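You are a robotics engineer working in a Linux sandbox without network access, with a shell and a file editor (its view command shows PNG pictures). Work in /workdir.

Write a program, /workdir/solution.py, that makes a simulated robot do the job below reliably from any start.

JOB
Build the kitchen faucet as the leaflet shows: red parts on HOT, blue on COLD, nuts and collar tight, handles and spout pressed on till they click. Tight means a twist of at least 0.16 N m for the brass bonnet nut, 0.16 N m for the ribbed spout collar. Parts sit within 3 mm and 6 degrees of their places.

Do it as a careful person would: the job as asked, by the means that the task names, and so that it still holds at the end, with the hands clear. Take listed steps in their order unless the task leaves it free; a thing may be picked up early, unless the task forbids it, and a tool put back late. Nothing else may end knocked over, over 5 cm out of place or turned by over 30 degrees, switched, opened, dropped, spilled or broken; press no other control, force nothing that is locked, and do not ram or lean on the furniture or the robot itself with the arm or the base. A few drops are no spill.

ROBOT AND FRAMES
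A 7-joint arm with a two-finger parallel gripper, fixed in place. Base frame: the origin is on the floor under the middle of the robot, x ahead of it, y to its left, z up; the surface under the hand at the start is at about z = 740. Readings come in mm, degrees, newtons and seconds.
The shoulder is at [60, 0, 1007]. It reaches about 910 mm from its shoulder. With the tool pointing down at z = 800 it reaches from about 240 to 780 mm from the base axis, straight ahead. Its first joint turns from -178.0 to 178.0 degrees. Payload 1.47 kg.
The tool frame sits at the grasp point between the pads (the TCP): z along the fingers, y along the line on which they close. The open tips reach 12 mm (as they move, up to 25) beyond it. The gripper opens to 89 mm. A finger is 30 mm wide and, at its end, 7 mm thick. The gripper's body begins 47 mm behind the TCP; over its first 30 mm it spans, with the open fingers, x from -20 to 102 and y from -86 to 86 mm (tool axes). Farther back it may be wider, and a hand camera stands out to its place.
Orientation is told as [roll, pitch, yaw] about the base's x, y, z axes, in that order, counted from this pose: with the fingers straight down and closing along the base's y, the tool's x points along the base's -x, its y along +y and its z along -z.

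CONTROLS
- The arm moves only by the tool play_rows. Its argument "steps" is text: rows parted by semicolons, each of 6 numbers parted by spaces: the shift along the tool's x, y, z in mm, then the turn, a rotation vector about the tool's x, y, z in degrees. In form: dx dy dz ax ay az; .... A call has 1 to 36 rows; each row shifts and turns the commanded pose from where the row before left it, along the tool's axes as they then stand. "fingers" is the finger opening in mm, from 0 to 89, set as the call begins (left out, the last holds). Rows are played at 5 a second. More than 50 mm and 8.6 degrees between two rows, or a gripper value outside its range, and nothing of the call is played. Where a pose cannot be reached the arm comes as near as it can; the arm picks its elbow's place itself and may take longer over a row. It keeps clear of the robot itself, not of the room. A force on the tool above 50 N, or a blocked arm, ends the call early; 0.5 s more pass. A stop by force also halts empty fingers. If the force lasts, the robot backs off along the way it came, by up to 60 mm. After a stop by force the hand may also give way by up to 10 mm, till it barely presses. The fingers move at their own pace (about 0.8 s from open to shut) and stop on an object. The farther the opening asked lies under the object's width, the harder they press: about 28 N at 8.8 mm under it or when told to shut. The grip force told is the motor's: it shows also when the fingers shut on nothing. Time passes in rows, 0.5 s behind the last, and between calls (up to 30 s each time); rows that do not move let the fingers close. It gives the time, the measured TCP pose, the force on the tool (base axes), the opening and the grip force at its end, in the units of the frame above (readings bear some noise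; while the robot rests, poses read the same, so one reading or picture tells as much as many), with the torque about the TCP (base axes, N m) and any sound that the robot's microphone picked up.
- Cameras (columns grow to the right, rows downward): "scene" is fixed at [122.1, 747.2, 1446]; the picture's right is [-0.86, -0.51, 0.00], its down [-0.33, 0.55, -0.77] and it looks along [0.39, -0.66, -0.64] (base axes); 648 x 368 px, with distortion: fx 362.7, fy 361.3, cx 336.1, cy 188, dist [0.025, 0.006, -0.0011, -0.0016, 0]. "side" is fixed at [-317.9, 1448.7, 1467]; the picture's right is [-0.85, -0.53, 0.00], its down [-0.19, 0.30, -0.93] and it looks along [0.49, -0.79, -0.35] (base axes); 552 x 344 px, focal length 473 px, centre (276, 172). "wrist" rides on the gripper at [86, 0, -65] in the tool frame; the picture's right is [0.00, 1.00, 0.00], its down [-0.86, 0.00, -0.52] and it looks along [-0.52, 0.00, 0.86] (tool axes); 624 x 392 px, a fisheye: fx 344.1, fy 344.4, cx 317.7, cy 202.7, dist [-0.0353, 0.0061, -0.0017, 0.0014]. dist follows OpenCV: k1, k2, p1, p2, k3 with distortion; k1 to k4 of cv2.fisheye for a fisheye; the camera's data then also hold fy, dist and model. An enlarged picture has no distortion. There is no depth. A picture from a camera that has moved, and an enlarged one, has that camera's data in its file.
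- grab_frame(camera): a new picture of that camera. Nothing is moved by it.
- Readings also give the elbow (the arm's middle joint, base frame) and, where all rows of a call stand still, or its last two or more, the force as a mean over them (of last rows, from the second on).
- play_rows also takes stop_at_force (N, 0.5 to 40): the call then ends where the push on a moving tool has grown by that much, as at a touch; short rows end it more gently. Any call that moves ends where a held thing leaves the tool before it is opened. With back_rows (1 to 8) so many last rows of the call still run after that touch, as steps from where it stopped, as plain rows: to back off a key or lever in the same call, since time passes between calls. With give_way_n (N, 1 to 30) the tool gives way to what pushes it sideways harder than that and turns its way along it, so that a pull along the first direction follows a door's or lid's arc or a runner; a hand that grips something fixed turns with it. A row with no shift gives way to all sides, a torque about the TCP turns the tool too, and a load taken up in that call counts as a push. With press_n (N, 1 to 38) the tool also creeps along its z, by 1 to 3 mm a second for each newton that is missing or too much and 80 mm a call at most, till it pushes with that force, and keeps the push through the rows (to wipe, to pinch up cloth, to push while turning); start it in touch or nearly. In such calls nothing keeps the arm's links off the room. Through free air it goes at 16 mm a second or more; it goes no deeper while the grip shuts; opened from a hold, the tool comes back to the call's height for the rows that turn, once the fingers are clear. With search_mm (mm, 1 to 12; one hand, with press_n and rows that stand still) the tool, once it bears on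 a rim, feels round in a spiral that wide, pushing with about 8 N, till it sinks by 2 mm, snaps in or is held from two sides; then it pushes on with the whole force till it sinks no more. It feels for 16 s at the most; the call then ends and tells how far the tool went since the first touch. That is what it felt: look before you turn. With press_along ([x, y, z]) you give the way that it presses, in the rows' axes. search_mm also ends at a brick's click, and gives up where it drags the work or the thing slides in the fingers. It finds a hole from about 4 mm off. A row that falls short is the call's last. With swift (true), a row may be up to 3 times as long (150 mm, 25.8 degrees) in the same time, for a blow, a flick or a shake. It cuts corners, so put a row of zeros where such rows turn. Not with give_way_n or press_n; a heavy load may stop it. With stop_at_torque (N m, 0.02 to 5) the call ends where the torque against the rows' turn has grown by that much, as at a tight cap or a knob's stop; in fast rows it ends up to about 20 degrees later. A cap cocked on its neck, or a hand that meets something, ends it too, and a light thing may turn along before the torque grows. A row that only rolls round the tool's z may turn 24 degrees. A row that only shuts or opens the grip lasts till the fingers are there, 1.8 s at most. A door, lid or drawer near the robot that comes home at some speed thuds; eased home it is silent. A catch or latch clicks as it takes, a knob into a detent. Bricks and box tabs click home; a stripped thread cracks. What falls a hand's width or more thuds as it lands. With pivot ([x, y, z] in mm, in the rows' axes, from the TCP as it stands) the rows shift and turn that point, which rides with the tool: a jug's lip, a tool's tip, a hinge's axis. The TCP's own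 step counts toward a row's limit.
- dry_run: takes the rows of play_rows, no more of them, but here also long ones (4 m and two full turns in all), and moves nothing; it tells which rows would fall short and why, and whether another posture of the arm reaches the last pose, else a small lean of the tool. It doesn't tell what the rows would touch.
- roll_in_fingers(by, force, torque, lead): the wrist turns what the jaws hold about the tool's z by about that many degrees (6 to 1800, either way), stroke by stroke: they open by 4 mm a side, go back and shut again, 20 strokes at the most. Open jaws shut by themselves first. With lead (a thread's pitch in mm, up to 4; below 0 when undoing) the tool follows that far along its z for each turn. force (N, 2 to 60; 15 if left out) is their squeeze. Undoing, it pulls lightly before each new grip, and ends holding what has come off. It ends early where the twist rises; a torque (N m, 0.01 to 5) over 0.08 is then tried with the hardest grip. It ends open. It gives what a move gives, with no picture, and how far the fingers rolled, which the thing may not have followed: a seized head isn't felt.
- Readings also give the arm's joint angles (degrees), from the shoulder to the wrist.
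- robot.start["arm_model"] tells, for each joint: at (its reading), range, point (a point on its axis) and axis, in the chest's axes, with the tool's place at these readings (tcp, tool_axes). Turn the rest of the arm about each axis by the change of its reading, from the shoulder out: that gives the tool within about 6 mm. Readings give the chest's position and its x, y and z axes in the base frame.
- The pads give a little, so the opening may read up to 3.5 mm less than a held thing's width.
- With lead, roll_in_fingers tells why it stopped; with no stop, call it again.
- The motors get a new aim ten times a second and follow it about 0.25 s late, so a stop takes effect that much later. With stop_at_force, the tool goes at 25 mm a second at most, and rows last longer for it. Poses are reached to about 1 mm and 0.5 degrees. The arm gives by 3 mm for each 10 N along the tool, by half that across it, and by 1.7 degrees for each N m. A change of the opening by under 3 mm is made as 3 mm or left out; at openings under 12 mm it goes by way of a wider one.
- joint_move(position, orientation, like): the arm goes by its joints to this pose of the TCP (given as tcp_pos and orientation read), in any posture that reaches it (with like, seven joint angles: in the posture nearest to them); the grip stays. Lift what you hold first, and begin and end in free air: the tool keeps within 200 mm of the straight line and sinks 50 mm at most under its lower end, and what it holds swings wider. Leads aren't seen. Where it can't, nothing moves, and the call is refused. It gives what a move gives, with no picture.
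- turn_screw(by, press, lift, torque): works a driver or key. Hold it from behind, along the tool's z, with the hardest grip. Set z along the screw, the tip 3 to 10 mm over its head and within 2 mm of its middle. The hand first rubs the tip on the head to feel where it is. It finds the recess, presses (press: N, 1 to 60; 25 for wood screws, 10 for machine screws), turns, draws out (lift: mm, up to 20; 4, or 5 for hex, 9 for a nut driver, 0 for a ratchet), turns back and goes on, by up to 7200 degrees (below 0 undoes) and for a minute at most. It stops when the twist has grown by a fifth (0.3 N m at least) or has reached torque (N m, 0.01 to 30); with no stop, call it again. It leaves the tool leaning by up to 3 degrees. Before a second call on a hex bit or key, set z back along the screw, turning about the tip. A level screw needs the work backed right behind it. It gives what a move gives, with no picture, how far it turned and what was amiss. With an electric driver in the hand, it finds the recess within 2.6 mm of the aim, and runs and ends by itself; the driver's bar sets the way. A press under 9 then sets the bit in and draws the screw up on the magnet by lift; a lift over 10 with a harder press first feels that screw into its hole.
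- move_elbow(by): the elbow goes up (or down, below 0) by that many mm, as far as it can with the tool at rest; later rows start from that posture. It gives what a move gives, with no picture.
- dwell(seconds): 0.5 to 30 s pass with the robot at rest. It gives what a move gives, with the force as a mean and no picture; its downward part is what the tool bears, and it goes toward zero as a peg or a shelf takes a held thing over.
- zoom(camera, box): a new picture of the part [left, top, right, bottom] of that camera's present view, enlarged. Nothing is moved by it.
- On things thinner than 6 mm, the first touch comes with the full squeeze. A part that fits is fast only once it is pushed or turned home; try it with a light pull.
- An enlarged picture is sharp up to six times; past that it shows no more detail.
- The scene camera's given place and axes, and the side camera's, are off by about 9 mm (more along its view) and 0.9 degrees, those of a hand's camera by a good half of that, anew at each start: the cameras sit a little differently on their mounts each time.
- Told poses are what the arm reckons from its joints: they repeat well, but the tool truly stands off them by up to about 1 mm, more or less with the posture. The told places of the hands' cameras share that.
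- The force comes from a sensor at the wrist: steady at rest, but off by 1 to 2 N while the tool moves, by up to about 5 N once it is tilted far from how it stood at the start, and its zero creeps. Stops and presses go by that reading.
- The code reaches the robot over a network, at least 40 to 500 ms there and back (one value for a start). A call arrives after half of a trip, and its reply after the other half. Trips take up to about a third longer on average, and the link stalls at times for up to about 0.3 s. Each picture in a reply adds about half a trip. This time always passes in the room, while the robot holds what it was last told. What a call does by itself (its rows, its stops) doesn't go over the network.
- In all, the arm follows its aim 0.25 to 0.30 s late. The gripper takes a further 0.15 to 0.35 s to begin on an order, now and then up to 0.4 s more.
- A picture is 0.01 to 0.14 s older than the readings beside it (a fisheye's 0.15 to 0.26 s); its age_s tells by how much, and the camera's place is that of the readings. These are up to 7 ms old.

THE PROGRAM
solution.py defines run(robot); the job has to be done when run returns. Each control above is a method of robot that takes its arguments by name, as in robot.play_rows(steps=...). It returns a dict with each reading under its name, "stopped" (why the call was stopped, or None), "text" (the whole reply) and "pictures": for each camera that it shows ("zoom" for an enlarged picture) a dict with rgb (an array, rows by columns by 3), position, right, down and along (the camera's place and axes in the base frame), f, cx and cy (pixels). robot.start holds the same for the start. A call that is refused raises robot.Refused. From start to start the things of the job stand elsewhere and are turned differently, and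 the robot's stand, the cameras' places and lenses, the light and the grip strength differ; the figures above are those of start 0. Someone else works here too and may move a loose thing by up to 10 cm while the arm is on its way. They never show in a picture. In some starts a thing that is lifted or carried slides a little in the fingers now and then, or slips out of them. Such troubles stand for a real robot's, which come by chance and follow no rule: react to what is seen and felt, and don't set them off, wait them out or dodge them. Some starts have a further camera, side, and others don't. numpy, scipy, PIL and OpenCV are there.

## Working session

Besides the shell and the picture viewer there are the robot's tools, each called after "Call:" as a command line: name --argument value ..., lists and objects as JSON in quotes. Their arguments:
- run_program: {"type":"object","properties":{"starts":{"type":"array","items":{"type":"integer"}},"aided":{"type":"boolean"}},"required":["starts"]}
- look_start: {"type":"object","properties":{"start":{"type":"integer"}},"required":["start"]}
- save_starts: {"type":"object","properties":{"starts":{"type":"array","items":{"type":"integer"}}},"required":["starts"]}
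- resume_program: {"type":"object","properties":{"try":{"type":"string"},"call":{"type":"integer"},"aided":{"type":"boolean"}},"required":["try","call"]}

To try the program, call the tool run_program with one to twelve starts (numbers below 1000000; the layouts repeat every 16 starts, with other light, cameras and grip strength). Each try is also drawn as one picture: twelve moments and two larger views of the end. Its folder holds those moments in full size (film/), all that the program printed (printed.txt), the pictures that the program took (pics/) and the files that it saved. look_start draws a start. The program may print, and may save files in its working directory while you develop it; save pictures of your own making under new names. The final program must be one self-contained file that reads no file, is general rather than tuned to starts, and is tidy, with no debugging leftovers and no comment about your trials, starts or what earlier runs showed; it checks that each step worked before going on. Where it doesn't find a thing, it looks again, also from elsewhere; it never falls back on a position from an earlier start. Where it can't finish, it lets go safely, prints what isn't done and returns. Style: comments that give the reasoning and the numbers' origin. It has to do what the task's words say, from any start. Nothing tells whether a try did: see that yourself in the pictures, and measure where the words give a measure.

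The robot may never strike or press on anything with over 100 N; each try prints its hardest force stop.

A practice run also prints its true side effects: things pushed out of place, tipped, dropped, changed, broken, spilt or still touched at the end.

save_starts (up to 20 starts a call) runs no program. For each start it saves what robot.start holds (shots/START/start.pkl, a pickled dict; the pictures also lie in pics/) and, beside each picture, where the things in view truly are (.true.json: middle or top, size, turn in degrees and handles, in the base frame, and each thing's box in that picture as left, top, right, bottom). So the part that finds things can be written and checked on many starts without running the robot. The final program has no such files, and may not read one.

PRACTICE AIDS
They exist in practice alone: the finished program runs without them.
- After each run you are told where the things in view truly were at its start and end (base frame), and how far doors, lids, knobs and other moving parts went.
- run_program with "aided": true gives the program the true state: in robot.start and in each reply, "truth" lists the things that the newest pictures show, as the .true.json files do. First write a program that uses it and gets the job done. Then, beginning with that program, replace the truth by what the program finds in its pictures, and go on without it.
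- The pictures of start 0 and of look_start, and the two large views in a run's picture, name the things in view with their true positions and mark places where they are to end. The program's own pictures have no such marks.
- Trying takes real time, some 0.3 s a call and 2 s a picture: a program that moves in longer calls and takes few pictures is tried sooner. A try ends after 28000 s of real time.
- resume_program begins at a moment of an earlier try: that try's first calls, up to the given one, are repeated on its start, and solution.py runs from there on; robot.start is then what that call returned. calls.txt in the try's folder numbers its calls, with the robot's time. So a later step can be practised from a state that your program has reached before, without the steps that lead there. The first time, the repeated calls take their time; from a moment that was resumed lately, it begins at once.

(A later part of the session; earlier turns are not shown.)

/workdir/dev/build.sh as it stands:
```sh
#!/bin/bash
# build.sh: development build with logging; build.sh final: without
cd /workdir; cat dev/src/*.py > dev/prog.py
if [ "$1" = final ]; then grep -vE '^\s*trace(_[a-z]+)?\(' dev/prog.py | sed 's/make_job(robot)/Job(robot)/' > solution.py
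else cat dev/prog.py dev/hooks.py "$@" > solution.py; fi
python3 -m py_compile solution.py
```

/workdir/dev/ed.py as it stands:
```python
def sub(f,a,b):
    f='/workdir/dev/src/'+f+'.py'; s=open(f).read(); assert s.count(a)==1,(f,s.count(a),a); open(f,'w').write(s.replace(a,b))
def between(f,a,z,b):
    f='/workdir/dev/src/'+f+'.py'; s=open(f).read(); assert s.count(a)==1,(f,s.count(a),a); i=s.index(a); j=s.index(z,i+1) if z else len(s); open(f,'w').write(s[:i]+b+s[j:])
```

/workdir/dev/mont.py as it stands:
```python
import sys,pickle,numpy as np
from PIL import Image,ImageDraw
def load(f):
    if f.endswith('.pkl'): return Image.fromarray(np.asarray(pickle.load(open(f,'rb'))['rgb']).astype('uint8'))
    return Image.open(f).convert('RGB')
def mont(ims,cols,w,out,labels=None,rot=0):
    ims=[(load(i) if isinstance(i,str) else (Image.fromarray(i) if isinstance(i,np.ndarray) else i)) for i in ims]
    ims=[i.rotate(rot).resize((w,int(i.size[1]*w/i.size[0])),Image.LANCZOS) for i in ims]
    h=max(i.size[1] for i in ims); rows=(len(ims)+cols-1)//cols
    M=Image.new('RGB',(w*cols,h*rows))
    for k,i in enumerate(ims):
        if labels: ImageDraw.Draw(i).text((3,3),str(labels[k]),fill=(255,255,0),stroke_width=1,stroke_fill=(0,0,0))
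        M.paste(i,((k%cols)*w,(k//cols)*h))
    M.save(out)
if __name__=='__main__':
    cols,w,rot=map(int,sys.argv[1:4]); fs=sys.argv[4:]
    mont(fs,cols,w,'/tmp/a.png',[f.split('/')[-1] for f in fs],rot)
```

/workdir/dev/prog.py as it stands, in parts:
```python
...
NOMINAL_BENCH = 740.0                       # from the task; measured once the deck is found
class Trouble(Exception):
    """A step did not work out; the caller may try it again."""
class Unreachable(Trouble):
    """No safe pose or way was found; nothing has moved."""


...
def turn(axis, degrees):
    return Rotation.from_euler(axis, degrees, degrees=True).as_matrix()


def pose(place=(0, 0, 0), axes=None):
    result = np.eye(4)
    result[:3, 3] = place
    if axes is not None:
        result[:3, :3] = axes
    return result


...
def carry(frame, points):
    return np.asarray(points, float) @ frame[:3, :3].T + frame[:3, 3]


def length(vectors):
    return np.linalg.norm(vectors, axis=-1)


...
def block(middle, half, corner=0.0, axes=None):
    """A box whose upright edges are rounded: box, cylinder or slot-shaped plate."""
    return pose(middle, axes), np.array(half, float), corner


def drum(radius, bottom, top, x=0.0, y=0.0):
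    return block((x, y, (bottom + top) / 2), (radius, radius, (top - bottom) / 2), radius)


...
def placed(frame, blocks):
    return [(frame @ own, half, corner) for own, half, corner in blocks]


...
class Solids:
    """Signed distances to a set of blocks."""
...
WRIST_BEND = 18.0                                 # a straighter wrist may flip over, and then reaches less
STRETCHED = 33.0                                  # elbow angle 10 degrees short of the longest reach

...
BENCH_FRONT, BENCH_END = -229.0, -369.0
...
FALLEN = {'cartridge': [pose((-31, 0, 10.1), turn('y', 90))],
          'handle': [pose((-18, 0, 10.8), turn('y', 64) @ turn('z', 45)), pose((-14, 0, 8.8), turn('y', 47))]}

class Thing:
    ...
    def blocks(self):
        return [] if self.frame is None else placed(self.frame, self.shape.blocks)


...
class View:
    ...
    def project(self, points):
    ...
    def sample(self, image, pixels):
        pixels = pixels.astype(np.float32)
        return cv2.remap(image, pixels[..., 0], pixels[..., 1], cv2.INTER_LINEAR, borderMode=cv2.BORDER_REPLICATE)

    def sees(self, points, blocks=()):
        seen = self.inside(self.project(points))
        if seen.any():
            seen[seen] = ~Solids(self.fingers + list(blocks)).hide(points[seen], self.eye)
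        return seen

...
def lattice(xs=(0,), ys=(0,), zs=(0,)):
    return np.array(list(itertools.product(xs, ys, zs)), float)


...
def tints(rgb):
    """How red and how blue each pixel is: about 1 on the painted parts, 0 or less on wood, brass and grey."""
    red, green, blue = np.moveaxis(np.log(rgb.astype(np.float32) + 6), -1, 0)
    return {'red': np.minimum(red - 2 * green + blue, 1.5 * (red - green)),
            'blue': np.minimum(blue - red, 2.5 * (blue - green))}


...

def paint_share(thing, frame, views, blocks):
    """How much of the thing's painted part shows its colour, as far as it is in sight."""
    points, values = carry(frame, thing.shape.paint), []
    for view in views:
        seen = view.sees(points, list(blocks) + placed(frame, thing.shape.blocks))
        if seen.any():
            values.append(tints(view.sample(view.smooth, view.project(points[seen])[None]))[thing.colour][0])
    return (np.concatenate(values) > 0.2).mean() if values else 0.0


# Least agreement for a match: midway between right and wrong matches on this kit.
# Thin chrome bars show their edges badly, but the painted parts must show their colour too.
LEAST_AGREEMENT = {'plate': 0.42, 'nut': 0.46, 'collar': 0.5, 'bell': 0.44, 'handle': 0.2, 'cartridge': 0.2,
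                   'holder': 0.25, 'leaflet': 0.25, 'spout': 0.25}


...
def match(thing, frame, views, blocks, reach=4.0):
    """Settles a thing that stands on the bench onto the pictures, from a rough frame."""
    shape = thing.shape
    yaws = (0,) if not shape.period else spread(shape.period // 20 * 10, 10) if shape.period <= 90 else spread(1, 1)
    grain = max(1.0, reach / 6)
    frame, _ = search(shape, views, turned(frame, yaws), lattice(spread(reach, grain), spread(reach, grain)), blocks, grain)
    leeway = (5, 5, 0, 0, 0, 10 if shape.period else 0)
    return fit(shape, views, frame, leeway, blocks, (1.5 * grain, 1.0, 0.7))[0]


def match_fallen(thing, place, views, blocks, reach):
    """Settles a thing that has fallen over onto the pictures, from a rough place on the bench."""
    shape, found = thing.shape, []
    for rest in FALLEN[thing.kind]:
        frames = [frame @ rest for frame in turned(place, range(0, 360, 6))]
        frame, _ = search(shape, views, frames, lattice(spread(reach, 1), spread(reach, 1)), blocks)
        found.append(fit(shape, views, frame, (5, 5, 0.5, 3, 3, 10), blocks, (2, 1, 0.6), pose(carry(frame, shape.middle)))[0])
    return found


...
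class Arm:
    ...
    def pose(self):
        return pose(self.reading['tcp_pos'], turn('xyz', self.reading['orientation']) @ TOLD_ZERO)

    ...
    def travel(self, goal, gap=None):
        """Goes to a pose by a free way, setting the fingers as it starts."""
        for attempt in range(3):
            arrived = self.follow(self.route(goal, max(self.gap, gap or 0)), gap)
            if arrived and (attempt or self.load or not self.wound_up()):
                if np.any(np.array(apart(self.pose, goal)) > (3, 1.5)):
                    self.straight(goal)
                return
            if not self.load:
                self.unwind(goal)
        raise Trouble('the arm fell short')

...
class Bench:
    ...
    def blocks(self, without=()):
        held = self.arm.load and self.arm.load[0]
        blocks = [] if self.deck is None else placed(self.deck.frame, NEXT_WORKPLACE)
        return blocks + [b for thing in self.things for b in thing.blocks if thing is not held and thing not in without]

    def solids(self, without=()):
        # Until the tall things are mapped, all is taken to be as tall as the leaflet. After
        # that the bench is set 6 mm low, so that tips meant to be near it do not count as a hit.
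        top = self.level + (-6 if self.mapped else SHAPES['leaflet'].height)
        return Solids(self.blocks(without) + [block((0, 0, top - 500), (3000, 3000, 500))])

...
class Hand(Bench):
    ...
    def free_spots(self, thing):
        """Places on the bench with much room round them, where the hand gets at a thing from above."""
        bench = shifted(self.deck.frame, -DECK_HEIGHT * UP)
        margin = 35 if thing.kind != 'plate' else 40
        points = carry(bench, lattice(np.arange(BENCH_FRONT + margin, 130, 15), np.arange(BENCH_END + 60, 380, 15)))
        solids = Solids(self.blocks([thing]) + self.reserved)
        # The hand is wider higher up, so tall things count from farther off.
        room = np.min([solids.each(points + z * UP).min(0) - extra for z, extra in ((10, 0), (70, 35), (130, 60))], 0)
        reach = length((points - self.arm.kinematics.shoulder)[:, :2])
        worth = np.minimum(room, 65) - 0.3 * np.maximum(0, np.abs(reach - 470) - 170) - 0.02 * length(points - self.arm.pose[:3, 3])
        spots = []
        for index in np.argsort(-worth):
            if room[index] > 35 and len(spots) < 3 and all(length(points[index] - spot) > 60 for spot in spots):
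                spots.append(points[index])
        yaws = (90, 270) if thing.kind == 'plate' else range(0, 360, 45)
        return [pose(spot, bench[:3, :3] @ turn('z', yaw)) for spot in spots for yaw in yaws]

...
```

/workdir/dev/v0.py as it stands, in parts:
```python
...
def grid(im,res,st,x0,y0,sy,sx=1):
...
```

```bash
cd /workdir && cat dev/src/90_job*; cat dev/t7.py; cat dev/hooks.py
```

```text
# ---------------------------------------------------------------- the job

# Heights of a part's foot over the deck, in mm, as felt and seen:
#   clear: above all that is already on its pipe        entry: its close fit begins
#   taken: a light push gets it this low only if it has entered
#   rest: it stays there when pushed on with `force`    home: finished
# yaws: how it may be turned against the deck.
Fitting = collections.namedtuple('Fitting', 'clear entry taken rest home force yaws')
ANY_YAW = range(0, 360, 30)
FITTINGS = {'plate': Fitting(36, 36, 3, -0.5, -0.5, 3, (90, 270)),
            'cartridge': Fitting(34, 34, 31.3, 7, 7, 26, ANY_YAW),
            'nut': Fitting(70, 44, 35.5, 29, 24.3, 6, ANY_YAW),
            'collar': Fitting(36, 36, 20, 16.3, 11.5, 6, ANY_YAW),
            'bell': Fitting(70, 46, 14, 11.3, 11.3, 6, ANY_YAW),
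            'handle': Fitting(70, 70, 58, 52.2, 50.9, 6, range(0, 360, 90)),
            'spout': Fitting(45, 45, 18, 9.2, 8.3, 6, (180,))}

# Where a part is tried next if it does not go in: x and y in mm, yaw in degrees.
# The closest fit, a nut on its cartridge, has 0.7 mm of play.
TRIES = [(0, 0, 0)] + [(*(radius * turn('z', angle)[:2, 0]), 0.3 * (-1) ** index)
                       for radius, angles in ((0.9, (0, 180, 90, 270)), (1.7, (45, 225, 135, 315)), (2.1, (0, 180, 90, 270)))
                       for index, angle in enumerate(angles)]

TIGHT = 0.27        # N m; well over the 0.16 asked, and under the 0.45 at which the pads slip on the collar
THREAD = 1080       # degrees from where a thread catches to its seat


class Job(Hand):
    def __init__(self, robot):
        super().__init__(robot)
        # In the leaflet's order, each with the side that it goes on: 1 is HOT, -1 is COLD.
        self.steps = [(Thing(kind, colour=colour), side) for kind, colour, side in (
            ('plate', None, 0), ('cartridge', 'red', 1), ('cartridge', 'blue', -1),
            ('nut', None, 1), ('nut', None, -1), ('collar', None, 0), ('bell', None, 1), ('bell', None, -1),
            ('spout', None, 0), ('handle', 'red', 1), ('handle', 'blue', -1))]
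        self.done, self.clicked = [], []
        self.axis_shifts = collections.defaultdict(lambda: np.zeros(3))     # felt while screwing, by pipe

    def build(self):
        self.find_deck()
        self.survey([part for part, _ in self.steps])
        self.calibrate_closely()
        trace_ck(self, 'survey')
        self.assemble()

    def assemble(self):
        for part, side in self.steps:
            if part not in self.done:
                part.post = side * self.hot_side * VALVE_SPACING
                self.fit_part(part)
                self.done.append(part)
                trace_ck(self, 'step%d' % len(self.done))

    def fit_part(self, part):
        for attempt in range(8):
            try:
                if self.arm.load and (self.arm.load[0] is not part or attempt % 2 == 0):
                    self.set_down()
                if self.lost():
                    self.seek()
                if not part.mounted:
                    self.mount(part)
                return self.finish(part)
            except Trouble as trouble:
                trace_fail(self)
                if attempt == 7 or isinstance(trouble, Missing):
                    raise
                print(f'{part}: {trouble}; trying again')

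    def seat(self, part, height, yaw=0.0):
        return shifted(self.deck.frame @ upright(0, part.post, height, yaw), self.axis_shifts[part.post])

    def height(self, frame):
        return frame[2, 3] - self.deck.frame[2, 3]

    def mount(self, part):
        """Brings the part onto its pipe, as far as the grip that carries it can push it."""
        arm, fitting = self.arm, FITTINGS[part.kind]
        seats = [self.seat(part, fitting.rest, yaw) for yaw in fitting.yaws]
        if not arm.load:
            self.make_room(part, seats)
            self.take(part, seats)
        seat = self.bring_over(seats, fitting.clear + 5 - fitting.rest)
        clicks = arm.clicks
        for count, (x, y, yaw) in enumerate(TRIES):
            if count % 2:
                self.measure_load()
            self.hold_at(seat @ upright(x, y, fitting.entry + 2.5 - fitting.rest, yaw))
            line, hold = arm.pose, arm.load[1]
            floor = line[2, 3] - self.height(line @ hold) + fitting.rest - 5
            trace_line(self, part)
            foot = self.height(arm.push(line, min(fitting.force, 8), floor) @ hold)
            trace('foot', part, count, round(foot, 1))
            if foot < fitting.taken:
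                break
            arm.straight(line)
        else:
            arm.straight(shifted(line, (fitting.clear + 20 - fitting.entry) * UP))
            raise Trouble('it does not go on')
        if fitting.force > 8:
            foot = self.height(arm.push(line, fitting.force, floor) @ hold)
            trace('pushed', part, round(foot, 1), arm.clicks - clicks)
        if arm.clicks > clicks:
            self.clicked.append(part)
        part.mounted = True
        self.let_go(shifted(seat, max(0, foot - fitting.rest) * UP))

    def inspect(self, part):
        """Fits the part on its pipe in a close picture. Returns how far over its home it stands.

        Where the picture is unclear, what was felt last stands.
        """
        fitting, shape = FITTINGS[part.kind], part.shape
        view, blocks = self.look_at(part, part.frame, 10), self.blocks([part])
        if part.kind == 'spout':        # seen along its stem, it shows its turn but not its height
            frame = match_spout(part.frame, [view], blocks)
            frame = upright(*part.frame[:3, 3], yaw_of(frame)) if merit(part, frame, [view], blocks) > 1 else part.frame
        else:
            yaws = spread(shape.period / 2, 5) if shape.period in (60, 90) else (0,)
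            heights = np.arange(fitting.home - 3, fitting.entry + 3, 0.7) - self.height(part.frame)
            frame, _ = search(shape, [view], turned(part.frame, yaws), lattice(spread(1, 1), spread(1, 1), heights), blocks)
            frame, _ = fit(shape, [view], frame, (0.5, 0.5, 3, 0, 0, 5 if shape.period else 0), blocks, (1.5, 0.8, 0.5))
        trace('inspect', part, view.number, round(merit(part, frame, [view], blocks), 2), (inverse(self.seat(part, 0)) @ frame)[:3, 3], round(yaw_of(inverse(self.deck.frame) @ frame), 1))
        if merit(part, frame, [view], blocks) > 0.75:
            part.frame = shifted(pose(self.seat(part, 0)[:3, 3], frame[:3, :3]), self.height(frame) * UP)
        return self.height(part.frame) - fitting.home

    def askew(self, part):
        """By how many degrees a handle or the spout is turned from its place in the leaflet."""
        if part.kind not in ('handle', 'spout'):
            return 0.0
        return wrap(yaw_of(inverse(self.deck.frame) @ part.frame) - FITTINGS[part.kind].yaws[0], part.shape.period)

    def finish(self, part):
        """Gets a mounted part home, and checks that it is there."""
        over = self.inspect(part)
        if part not in self.clicked and (abs(self.askew(part)) > 2.5 or part.kind == 'spout'):
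            self.set_square(part)
            over = self.inspect(part)
        if part not in self.clicked and abs(self.askew(part)) > 4:      # once it has clicked, it cannot be turned
            raise Trouble(f'it stands {self.askew(part):.0f} degrees askew')
        if part.kind in ('nut', 'collar'):
            self.screw(part)
            over = self.inspect(part)
        elif part.kind == 'cartridge' and over > 1.5 or part.kind == 'handle' and part not in self.clicked:
            self.press(part)
            over = self.inspect(part)
        if part.kind in ('handle', 'spout') and part not in self.clicked:
            problem = 'it has not clicked'
        elif over > 2.5 and part not in self.clicked:
            problem = f'it stands {over:.0f} mm too high'
        else:
            return
        # It is taken up and set on anew, unless its thread has caught.
        part.mounted = part.kind in ('nut', 'collar') and self.height(part.frame) < FITTINGS[part.kind].taken
        raise Trouble(problem)

    def set_square(self, part):
        """Takes hold of a handle or the spout on its pipe, from straight above, and turns it square.

        The spout is pushed home in this grip too, since its top is not over its stem.
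        """
        arm, solids, clicks = self.arm, self.solids([part]), self.arm.clicks
        square = part.frame @ upright(0, 0, 0, -self.askew(part))
        grip = min((grip for grip in grips_for(part.kind) if grip.cost == 0),
                   key=lambda grip: self.seat_cost(grip.hold, grip.opening, part.frame, solids))
        self.way_out(part, grip, solids)
        arm.travel(shifted(part.frame @ grip.hold, grip.reach * grip.way), grip.opening)
        self.grasp(part, grip)
        line = square @ grip.hold
        if abs(self.askew(part)) > 1:
            arm.straight(line, stop_at_torque=0.2)
            trace('turned square', part, round(self.askew(part), 1), arm.stopped, arm.twist)
        if part.kind == 'spout' and part not in self.clicked:
            trace_line(self, part)
            arm.push(line, 43, line[2, 3] - 25, lambda: arm.clicks > clicks)
        if arm.clicks > clicks:
            self.clicked.append(part)
        self.let_go(square)

    def upright_poses(self, part, tips, gap, headings):
        """The hand upright over the part's pipe, with its tips at that height; and its room in each pose."""
        place = self.seat(part, tips + tip_reach(gap))[:3, 3]
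        frames = [pose(place, tool_axes(heading)) for heading in headings]
        rooms = self.arm.clearance(frames, gap, self.solids([part]))
        wound = np.abs([self.arm.polar(frame)[3] for frame in frames])
        return frames, np.where(wound < 160, np.minimum(rooms, 10) - 0.01 * wound, -np.inf)

    def press(self, part):
        """Presses on the part's top with the shut fingertips."""
        arm, clicks = self.arm, self.arm.clicks
        frames, rooms = self.upright_poses(part, self.height(part.frame) + part.shape.height + 5, 0, range(0, 360, 15))
        line = frames[int(np.argmax(rooms))]
        arm.travel(shifted(line, 20 * UP), 0)
        arm.straight(line, stop_at_force=LIGHT_TOUCH)
        arm.settle(line)
        trace_line(self, part)
        foot = self.height(arm.push(line, 43, line[2, 3] - 35, lambda: arm.clicks > clicks)) - tip_reach(0) - part.shape.height
        trace('pressed', part, round(foot, 1), arm.clicks - clicks)
        part.frame = shifted(part.frame, (foot - self.height(part.frame)) * UP)
        if arm.clicks > clicks:
            self.clicked.append(part)
        arm.withdraw(50)
        arm.fingers(50)

    def screw(self, part):
        """Turns a nut or the collar down in strokes, until it stands the full twist."""
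        arm = self.arm
        width, tips = (34, 28) if part.kind == 'nut' else (38, 24)
        opening = width + 12            # clears the nut's corners, 39 across
        # The nut's flats come round every 60 degrees, so strokes begin there and are a multiple of that.
        headings = yaw_of(part.frame) + np.arange(0, 360, 10)
        frames, rooms = self.upright_poses(part, tips, opening, headings)
        room, stroke, first = max((min(rooms[first - k] for k in range(stroke // 10 + 2)) + stroke / 30, stroke, first)
                                  for stroke in (60, 120, 180) for first in range(0, 36, 6 if part.kind == 'nut' else 1))
        if room - stroke / 30 < 0:
            raise Trouble('there is no room to turn it')
        start, axis = frames[first], frames[first][:3, 3].copy()
        arm.travel(shifted(start, 60 * UP), opening)
        if arm.straight(start, stop_at_force=LIGHT_TOUCH):
            arm.withdraw(SAFE_HEIGHT)
            raise Trouble('the hand met something on its way down')
        turned_by, tight = 0.0, False
        while not tight and turned_by < 2 * THREAD:
            arm.settle(start, within=0.6)
            tare, tare_twist = arm.force, arm.twist
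            arm.fingers(width - SQUEEZE)
            before, pull = arm.pose, arm.force - tare
            stopped = arm.roll(stroke, 20, press_n=4, stop_at_torque=TIGHT) or arm.twist - tare_twist > TIGHT / 2
            # The part's pull on the fingers tells where its axis truly is.
            pull = 0.06 * (pull + arm.force - tare) + 0.25 * (before + arm.pose - 2 * start)[:3, 3]
            trace('stroke', stroke, round(arm.twist - tare_twist, 2), arm.gap, arm.force - tare, (arm.pose - start)[:3, 3], stopped)
            tight = bool(stopped) and self.tighten(tare_twist)
            went = wrap(arm.polar(before)[3] - arm.polar(arm.pose)[3] - stroke / 2) + stroke / 2
            arm.fingers(opening)
            turned_by += max(went, 30)
            if not tight:
                start = shifted(start, np.clip(pull, -0.7, 0.7) * (1, 1, 0) * (not stopped))
                if stopped and part.kind == 'nut':      # the flats now stand otherwise
                    start = pose(start[:3, 3], turn('z', -wrap(went, 60)) @ start[:3, :3])
                arm.roll(arm.polar(arm.pose)[3] - arm.polar(start)[3])
        trace('screwed', part, round(turned_by), start[:3, 3] - axis)
        self.axis_shifts[part.post] += 0.7 * (start[:3, 3] - axis)
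        arm.withdraw(SAFE_HEIGHT)
        if not tight:
            raise Trouble('it does not get tight')
        part.frame = shifted(part.frame, (FITTINGS[part.kind].home - self.height(part.frame)) * UP * (turned_by > 0.9 * THREAD))

    def tighten(self, tare):
        """Twists on in small steps, till the full twist is read at rest.

        A fast stroke springs back from its stop, which may undo the thread a little.
        """
        arm, twists = self.arm, []
        for _ in range(20):
            twists.append(arm.twist - tare)
            if twists[-1] >= TIGHT:
                break
            # Pads and wrist give 3 to 14 degrees for each N m; before the seat, the thread turns freely.
            arm.roll(0.5 if twists[-1] > 0.06 else 1.0)
        trace('tighten', np.array(twists), arm.gap)
        return twists[-1] > 0.8 * TIGHT

    def stand_clear(self):
        """Lets go of what is held, and takes the hand up and away from the work."""
        arm = self.arm
        if arm.load:
            self.set_down()
        arm.travel(arm.from_polar([400, arm.polar(arm.pose)[1], 1130, 0, 0, 0])[0], 89)


def run(robot):
    job = make_job(robot)
    try:
        job.build()
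    except Trouble as trouble:
        print(f'stopped: {trouble}')
    try:
        job.stand_clear()
    except Trouble as trouble:
        print(f'could not stand clear: {trouble}')
    left = [str(part) for part, _ in job.steps if part not in job.done]
    print('not done: ' + ', '.join(left) if left else 'the faucet is built')
def run(robot):
    job=make_job(robot); arm=job.arm
    job.find_deck(); job.survey([p for p,_ in job.steps]); job.calibrate_closely()
    rng=np.random.default_rng(int(abs(robot.start['tcp_pos'][0])*10))
    for i,tilt,rise in ((1,0,35),(2,30,15),(9,0,35),(10,55,15),(9,50,40)):
        part,side=job.steps[i]; part.post=side*job.hot_side*VALVE_SPACING
        try:
            job.make_room(part,job.free_spots(part)); job.take(part,job.free_spots(part))
            seat=job.bring_over(job.free_spots(part),rise+10)
            if tilt:
                hold=arm.load[1]; ax=arm.pose[:3,1]; mid=carry(arm.pose@hold,part.shape.middle)
                for sg in (1,-1):
                    R=pose(mid,Rotation.from_rotvec(ax*tilt*sg,degrees=True).as_matrix())@pose(-mid)
                    if arm.clearance([R@arm.pose],job.opening,job.solids())[0]>3: arm.straight(R@arm.pose); break
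            arm.straight(shifted(arm.pose,-10*UP),stop_at_force=5)
            arm.load=None; arm.fingers(job.opening); part.frame=seat; arm.withdraw(60); job.lose(part)
            job.seek(); print(part,'dropped',tilt,rise,'-> lean',round(lean_of(part.frame),1),np.round(part.frame[2,:3],2),round(part.frame[2,3]-job.level,1),'off',round(length((part.middle-seat[:3,3])[:2])))
            for k in range(3):
                if part.fallen:
                    try: job.move_aside(part)
                    except Trouble as e: print('  ',e); trace_fail(job)
                    if arm.load: job.set_down()
                    if part.frame is not None: job.lose(part)
                    job.seek(); print('   now lean',round(lean_of(part.frame),1))
        except Trouble as e:
            print(part,e); trace_fail(job)
            if job.lost(): break
    job.stand_clear()

# ---- dev hooks
import pickle as _pk, time as _tm
_N=[0]
_look=Arm.look
def _look2(self,*a,**k):
    v=_look(self,*a,**k); _N[0]+=1
    d={k:getattr(v,k) for k in ('told','focal','centre','fisheye','tool')}
    d.update(gap=self.gap,mount=self.mount.copy(),png=cv2.imencode('.png',v.rgb)[1],load=self.load and (self.load[0].kind,self.load[0].colour,self.load[1]),
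             things=[(t.kind,t.colour,t.frame,t.mounted) for t in _JOB[0].things])
    _pk.dump(d,open('view%03d.pkl'%_N[0],'wb')); v.number=_N[0]
    return v
Arm.look=_look2
_call=Arm.call
_STD=('clock','tcp_pos','orientation','ft_force','moment','finger_gap','finger_force','joint angles','elbow','chest position','chest axes',"joints allow a turn about the tool's z of",'stops so far','mean force')
def _extra(r): return [l[:200] for l in r['text'].split('\n') if l.split(':')[0] not in _STD and 'as much as was asked' not in l and 'amount asked' not in l]
def _call2(self,control,**k):
    try: _call(self,control,**k)
    finally:
        if _extra(self.reading) and control not in ('move_elbow','joint_move'): show(self,control)
Arm.call=_call2
_LOG=open('log.txt','w',buffering=1)
def trace(*a):
    if not (a[0]=='grip' and a[-1] is None): print(*a,file=_LOG)
_print=print
def print(*a,**k):
    _print(*a,**k)
    if 'file' not in k: _print('!!',*a,file=_LOG)
def show(arm,tag=''):
    r=arm.reading
    trace('  ##',tag,r['clock'],r['tcp_pos'],r['orientation'],'F',r['ft_force'],'M',r['moment'],'gap',r['finger_gap'],_extra(r) or '')
np.set_printoptions(precision=2,suppress=True,linewidth=200)
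class Counting:
    def __init__(s,robot,n=0): s._r=robot; s.n=n; s.start=robot.start; s.Refused=robot.Refused
    def __getattr__(s,k):
        f=getattr(s._r,k)
        def g(**a):
            r=f(**a); s.n+=1; return r
        return g
_JOB=[None]; _REF=[np.zeros(3)]; _T0=_tm.time()
def make_job(robot):
    _JOB[0]=Job(Counting(robot)); return _JOB[0]
def trace_line(b,part):
    a=b.arm; _REF[0]=carry(inverse(b.deck.frame),(a.pose@a.load[1])[:3,3] if a.load else a.pose[:3,3]-(tip_reach(0)+part.shape.height)*UP)-carry(inverse(b.deck.frame),a.pose[:3,3])-(0,part.post,0)
def trace_push(a,line,load):
    D=_JOB[0].deck.frame
    trace('      p',np.round(carry(inverse(D),a.pose[:3,3])+_REF[0],1),np.round(D[:3,:3].T@load,1),round(apart(a.pose,line)[1],1))
def trace_found(view,found): view.found=found
def trace_hold(thing,view,frame,was,m):
    pads=view.tool@pose((0,0,tip_reach(view.gap)-10)); move=inverse(pads)@frame@inverse(was)@pads
    trace('  in hand',thing,view.number,round(m,2),np.array([f[0] for f in view.found]),move[:3,3],Rotation.from_matrix(move[:3,:3]).as_rotvec(degrees=True))
def trace_fail(b):
    import traceback; trace('   ',' < '.join(f.name for f in traceback.extract_tb(__import__('sys').exc_info()[2])[::-1])); show(b.arm,'at failure')
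def trace_ck(b,name):
    a=b.arm; r,o=a.robot,a.obstacles; a.robot=a.obstacles=None; sh=b.axis_shifts; b.axis_shifts=dict(sh); rd=a.reading; a.reading=None
    class P(_pk.Pickler):
        def persistent_id(s,x): return ('shape',[k for k,v in SHAPES.items() if v is x][0]) if isinstance(x,Shape) else ('cls',x.__name__) if x in (Job,Arm,Thing,Kinematics) else None
    P.persistent_id=lambda s,x:(('shape',[k for k,v in SHAPES.items() if v is x][0]) if isinstance(x,Shape) else ('cls',x.__name__) if isinstance(x,type) and x.__name__ in ('Job','Arm','Thing','Kinematics') else None)
    P(open('ck_%s.pkl'%name,'wb')).dump((b,r.n,_N[0]))
    a.robot,a.obstacles,b.axis_shifts,a.reading=r,o,sh,rd
    trace('CK',name,'call',r.n,'t',rd['clock'],'real',round(_tm.time()-_T0))
def restore(robot,path):
    class U(_pk.Unpickler):
        def persistent_load(s,p): return SHAPES[p[1]] if p[0]=='shape' else globals()[p[1]]
    b,n,_N[0]=U(open(path,'rb')).load(); a=b.arm; a.robot=Counting(robot,n); a.obstacles=b.solids
    a.reading=robot.start if 'tcp_pos' in robot.start else a.robot.dwell(seconds=.5)
    sh=collections.defaultdict(lambda:np.zeros(3)); sh.update(b.axis_shifts); b.axis_shifts=sh; _JOB[0]=b
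    return b
def trace_posture(a,planned,off):
    d=np.array(a.reading['joint angles'])-planned
    if np.abs(d).max()>30: trace('      q',np.round(planned).astype(int),np.round(d).astype(int),round(length(off)))
```

```bash
cd /workdir && cat dev/ed.py dev/gall.py dev/util.py && grep -l "robot's body" runs/*/log.txt | head -20; grep -h "robot's body" runs/03*/log.txt | cut -c1-260 | head
```

```text
def sub(f,a,b):
    f='/workdir/dev/src/'+f+'.py'; s=open(f).read(); assert s.count(a)==1,(f,s.count(a),a); open(f,'w').write(s.replace(a,b))
def between(f,a,z,b):
    f='/workdir/dev/src/'+f+'.py'; s=open(f).read(); assert s.count(a)==1,(f,s.count(a),a); i=s.index(a); j=s.index(z,i+1) if z else len(s); open(f,'w').write(s[:i]+b+s[j:])
from util import *
import sys
def seats_for(b,part):
    f=FITTINGS[part.kind]; return [b.seat(part,f.rest,y) for y in f.yaws]
def setup(s):
    b=bench(s,Job); pool=list(b.things); order=[]
    for p,side in b.steps:
        t=next(t for t in pool if t.kind==p.kind and t.colour==p.colour); pool.remove(t); t.post=side*VALVE_SPACING; order.append(t)
    return b,order
if __name__=='__main__':
  for s in map(int,sys.argv[1:]):
    b,order=setup(s); out=[]
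    for t in order:
        if t.kind!='plate':
            g=b.choose_grip(t,seats_for(b,t))
            if g is None:
                g2=b.choose_grip(t); out.append(f'{t}:NONE({g2 and round(g2.cost)})')
            elif g.cost>25: out.append(f'{t}:{g.cost:.0f}/p{g.pitch}')
        f=FITTINGS[t.kind]; t.frame=b.seat(t,f.home,f.yaws[0]); t.mounted=True
    print(s,out,flush=True)
import sys,pickle,json,glob,os,numpy as np,cv2,time
sys.path.insert(0,'/workdir/dev')
from prog import *
from mont import mont
np.set_printoptions(precision=2,suppress=True,linewidth=200)
def loadview(f,mount=None):
    d=pickle.load(open(f,'rb'))
    pic=dict(rgb=cv2.imdecode(d['png'],1),right=d['told'][:3,0],down=d['told'][:3,1],along=d['told'][:3,2],position=d['told'][:3,3],f=d['focal'][0],fy=d['focal'][1],cx=d['centre'][0],cy=d['centre'][1])
    if d['fisheye'] is not None: pic.update(model='fisheye',dist=d['fisheye'])
    v=View(pic,d['tool'],d['gap'],d['mount'] if mount is None else mount); v.gap=d['gap']; v.extra=d
    return v
def overlay(v,items,scale=1,blocks=()):
    im=cv2.resize(v.rgb,None,fx=scale,fy=scale,interpolation=cv2.INTER_CUBIC).copy()
    for shape,frame in items:
        p,t=v.edges(shape,frame,blocks)
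        if len(p):
            for q in v.project(carry(frame,p)):
                cv2.circle(im,(int(((q[0]+.5)*scale-.5)*8),int(((q[1]+.5)*scale-.5)*8)),6,(0,255,0),-1,cv2.LINE_AA,3)
    return im
def truth(start):
    out={}
    for f in glob.glob(f'/workdir/shots/{start%16}/pics/*.true.json'):
        d=json.load(open(f))
        for t in (d if isinstance(d,list) else d['things']): out.setdefault(t['name'],t)
    return out
TRUTH={int(k):v for k,v in json.load(open('/workdir/dev/truth.json')).items()}
def survey(s):
    d=f'/workdir/runs/0{10+s//8}_start{s}'
    st=pickle.load(open(d+'/state.pkl','rb'))
    return Thing('deck',st['deck']),[loadview(d+f'/view{n:03d}.pkl') for n in st['views']],[loadview(d+f'/view{n:03d}.pkl',st['mount']) for n in range(st['views'][0]-8,st['views'][0])]
def true_of(s,kind,colour=None):
    return [t for t in TRUTH[s%16] if kind in t[0] and not (kind=='spout' and 'collar' in t[0]) and (colour is None or colour in t[0])]
def miss(s,kind,frame,colour=None):
    c=carry(frame,SHAPES[kind].middle)
    return min([np.hypot(c[0]-t[1],c[1]-t[2]) for t in true_of(s,kind,colour)] or [999])
def ortho(views,frame,xs,ys,h,blocks=(),tick=20):
    p=Plan(frame,xs,ys); tot=0;w=1e-3
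    for v in views:
        ww=p.seen(v,h,blocks)[...,None]*(unit(v.eye-p.points)[...,2:]**4); tot=tot+ww*p.draw(v,h); w=w+ww
    im=np.clip(tot/w,0,255).astype('uint8').copy()
    for a in range(int(np.ceil(xs[0]/tick)*tick),int(xs[-1]),tick):
        c=int(round((a-xs[0])/p.step)); im[::6,c]=(0,255,255); cv2.putText(im,str(a),(c+2,10),0,.35,(255,255,255))
    for a in range(int(np.ceil(ys[0]/tick)*tick),int(ys[-1]),tick):
        c=int(round((a-ys[0])/p.step)); im[c,::6]=(0,255,255); cv2.putText(im,str(a),(2,c-2),0,.35,(255,255,255))
    return im
def param_fit(make,p0,views,frame,blocks=(),reaches=(3,2,1.2,.8),prior=5.):
    """make(p)->list of curves; fits p."""
    p=np.array(p0,float); p0=p.copy()
    def pts(p,eye):
        P,T,R=(np.concatenate(c) for c in zip(*make(p)))
        a=unit(np.cross(T,P-eye))*R[:,None]; b=R>0
        return np.vstack([P+a,(P-a)[b]]),np.vstack([T,T[b]])
    frames=frame if isinstance(frame,list) else [frame]*len(views)
    bl=blocks if (len(blocks) and isinstance(blocks[0],list)) else [blocks]*len(views)
    for r in reaches:
        M=[]
        for v,f,b in zip(views,frames,bl):
            e=carry(inverse(f),v.eye); P,T=pts(p,e); ok=v.sees(carry(f,P),b)
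            if ok.sum()>3: M.append((v,f,e,ok)+v.nearest_edges(carry(f,P[ok]),T[ok]@f[:3,:3].T,max(1.5,r*v.scale_at(carry(f,P.mean(0))))))
        fun=lambda q:np.concatenate([(q-p0)/prior]+[2*w*((v.project(carry(f,pts(q,e)[0][ok]))-px)*n).sum(1) for v,f,e,ok,px,n,w in M])
        p=least_squares(fun,p,loss='cauchy',f_scale=1.5).x
    return p
def ringN(radius,z,x=0.,y=0.,n=32):
    a=(np.arange(n)+.5)*2*np.pi/n; c,s,o=np.cos(a),np.sin(a),np.zeros(n)
    return np.c_[x+radius*c,y+radius*s,o+z],np.c_[-s,c,o],o
def outlineN(c,n=10):
    c=np.array(c,float); return [line(a,b,n) for a,b in zip(c,np.roll(c,-1,0))]
class FakeRobot:
    def __init__(s,n): s.start=pickle.load(open(f'/workdir/shots/{n}/start.pkl','rb'))
KITL=[('plate',None),('cartridge','red'),('cartridge','blue'),('nut',None),('nut',None),('collar',None),('bell',None),('bell',None),('handle','red'),('handle','blue')]
def bench(s,cls=None):
    b=(cls or Hand)(FakeRobot(s)); m=pickle.load(open(f'/workdir/dev/map{s}.pkl','rb'))
    b.things=[Thing(k,f,c) for k,c,f in m]; b.deck=b.things[0]; b.level=b.deck.frame[2,3]-80; b.mapped=True; b.hot_side=1
    for t in b.things:
        if t.frame is None:
            u=true_of(s,t.kind,t.colour)[0]; t.frame=upright(u[1]+1,u[2]+1,b.level)
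    return b
import prog; prog.trace=lambda *a:None
for _n in ('trace','trace_push','trace_hold','trace_posture'): setattr(prog,_n,lambda *a:None)
prog.trace_found=lambda v,f:setattr(v,'found',f)
def loadck(path):
    class U(pickle.Unpickler):
        def persistent_load(s,p): return SHAPES[p[1]] if p[0]=='shape' else getattr(prog,p[1])
    return U(open(path,'rb')).load()[0]
def things_of(v): 
    out=[]
    for k,c,f,m in v.extra['things']:
        t=Thing(k,f,c); t.mounted=m; out.append(t)
    return out
runs/034_start17/log.txt
runs/034_start20/log.txt
runs/034_start28/log.txt
  ## play_rows 359.4 [131.1, 270.1, 1114.9] [-0.2, 44.4, -164.6] F [-0.1, 0.1, 0.2] M [-0.01, 0.02, -0.04] gap 88.7 ["out of reach, approached as far as the arm can: row 10 (row 10: the arm would meet the robot's body; short by 23.0 mm and 7.0 degrees)"]
  ## play_rows 204.7 [64.7, 268.9, 902.7] [0.2, 42.9, 177.1] F [0.1, 0.9, 0.4] M [-0.1, 0.06, -0.09] gap 88.4 ["out of reach, approached as far as the arm can: row 5 (row 5: the arm would meet the robot's body; short by 18.0 mm and 4.0 degrees)"]
  ## play_rows 215.0 [48.8, 269.8, 902.7] [-0.1, 44.1, -179.1] F [-0.1, 0.9, 0.5] M [-0.1, 0.06, -0.09] gap 88.4 ["out of reach, approached as far as the arm can: row 11 (row 11: the arm would meet the robot's body; short by 9.0 mm and 1.0 degrees)"]
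  ## play_rows 227.5 [48.3, 269.4, 903.3] [-0.2, 44.0, -179.1] F [0.1, 0.8, 0.5] M [-0.09, 0.07, -0.08] gap 88.4 ["out of reach, approached as far as the arm can: row 11 (row 11: the arm would meet the robot's body; short by 9.0 mm and 1.0 degrees)"]
  ## play_rows 235.3 [-7.6, 419.2, 911.3] [0.0, 50.3, -142.1] F [-0.3, 0.3, -0.3] M [0.0, -0.05, -0.02] gap 88.8 ["out of reach, approached as far as the arm can: row 5 (row 5: the arm would meet the robot's body; short by 18.0 mm and 7.0 degrees)"]
  ## play_rows 307.0 [20.0, 457.8, 914.2] [-0.3, 48.3, -143.3] F [0.0, 0.1, -0.2] M [0.01, -0.02, 0.0] gap 88.8 ["out of reach, approached as far as the arm can: row 4 (row 4: the arm would meet the robot's body; short by 7.0 mm and 3.0 degrees)"]
  ## play_rows 397.1 [-63.0, 471.9, 1060.3] [-0.2, 52.6, -122.9] F [-0.6, -0.5, 0.1] M [0.05, -0.03, 0.0] gap 88.8 ["out of reach, approached as far as the arm can: row 10 (row 10: the arm would meet the robot's body; short by 11.0 mm and 8.0 degrees)"]
```

```bash
cd /workdir/dev && cat > x.py <<'EOF'
from ed import *
sub('45_finding',"(5, 5, 0.5, 3, 3, 10), blocks","(5, 5, 0, 0, 0, 10), blocks")
sub('30_shapes',"pose((-18, 0, 10.8), turn('y', 64) @ turn('z', 45))","pose((-17, 0, 10.4), turn('y', 60.3) @ turn('z', 45))")
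sub('45_finding',"grain = max(1.0, reach / 6)","grain = 1.0 if reach <= 20 else reach / 6")
between('45_finding',"def paint_share","# Least agreement",'''def paint_share(thing, frame, views, blocks):
    """How much of the thing's painted part shows its colour, as far as it is in sight and free of glare."""
    points, pixels = carry(frame, thing.shape.paint), [np.zeros((0, 3))]
    for view in views:
        seen = view.sees(points, list(blocks) + placed(frame, thing.shape.blocks))
        if seen.any():
            pixels.append(view.sample(view.smooth, view.project(points[seen])[None])[0])
    pixels = np.vstack(pixels)
    if not len(pixels):
        return 0.0
    coloured, glare = tints(pixels)[thing.colour] > 0.2, pixels.min(1) > 200
    return coloured.sum() / (coloured | ~glare).sum() if glare.mean() < 0.8 else 1.0


''')
sub('10_head','"""No safe pose or way was found; nothing has moved."""','"""No safe pose or way was found, or the arm fell short of it."""')
sub('50_motion',"raise Trouble('the arm fell short')","raise Unreachable('the arm fell short')")
sub('20_solids',"STRETCHED = 33.0 ","MAST = drum(28, NOMINAL_BENCH, 1600, -100, 170)   # on the robot's own stand, as measured in pictures\nSTRETCHED = 33.0 ")
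sub('60_bench',"+ [block((0, 0, top - 500), (3000, 3000, 500))])","+ [MAST, block((0, 0, top - 500), (3000, 3000, 500))])")
between('80_hand',"        margin = 35 if","        solids = Solids(self.blocks([thing]) + self.reserved)",'''        grid = lattice(np.arange(BENCH_FRONT + 40, 130, 15), np.arange(BENCH_END + 60, 380, 15))
        points = carry(bench, grid)
''')
sub('80_hand',"""        worth = np.minimum(room, 65) - 0.3 * np.maximum(0, np.abs(reach - 470) - 170) - 0.02 * length(points - self.arm.pose[:3, 3])
""","""        worth = np.minimum(room, 65) - 0.3 * np.maximum(0, np.abs(reach - 490) - 140) - 0.02 * length(points - self.arm.pose[:3, 3])
        # A part that falls bounces or rolls some 50 mm, so the bench's edges are shunned.
        worth -= 0.5 * np.maximum(0, 85 - np.minimum(grid[:, 0] - BENCH_FRONT, grid[:, 1] - BENCH_END))
""")
EOF
python3 x.py && cd .. && dev/build.sh && cd dev && time python3 gall.py 0 1 2 3 4 5 6 7 & cd /workdir/dev; sleep 3; time python3 gall.py 8 9 10 11 12 13 14 15; wait
```

```text
0 ['red handle:100/p0']
8 ['blue cartridge:30/p10']
1 []
9 ['nut:30/p10']
10 ['spout:50/p-20']
2 ['blue cartridge:30/p10', 'nut:30/p-10']
11 []
12 []
13 []
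3 ['nut:96/p40', 'blue handle:30/p0']
14 ['blue handle:50/p20']
4 []
15 []
5 ['red cartridge:30/p10']
6 ['nut:30/p30', 'collar:62/p10']
7 ['blue handle:65/p-20']
real	0m32.476s
user	0m30.261s
sys	0m1.639s

real	0m49.689s
user	0m47.650s
sys	0m1.715s
```

```bash
cd /workdir && dev/build.sh dev/t7.py
```

```text
(no output)
```

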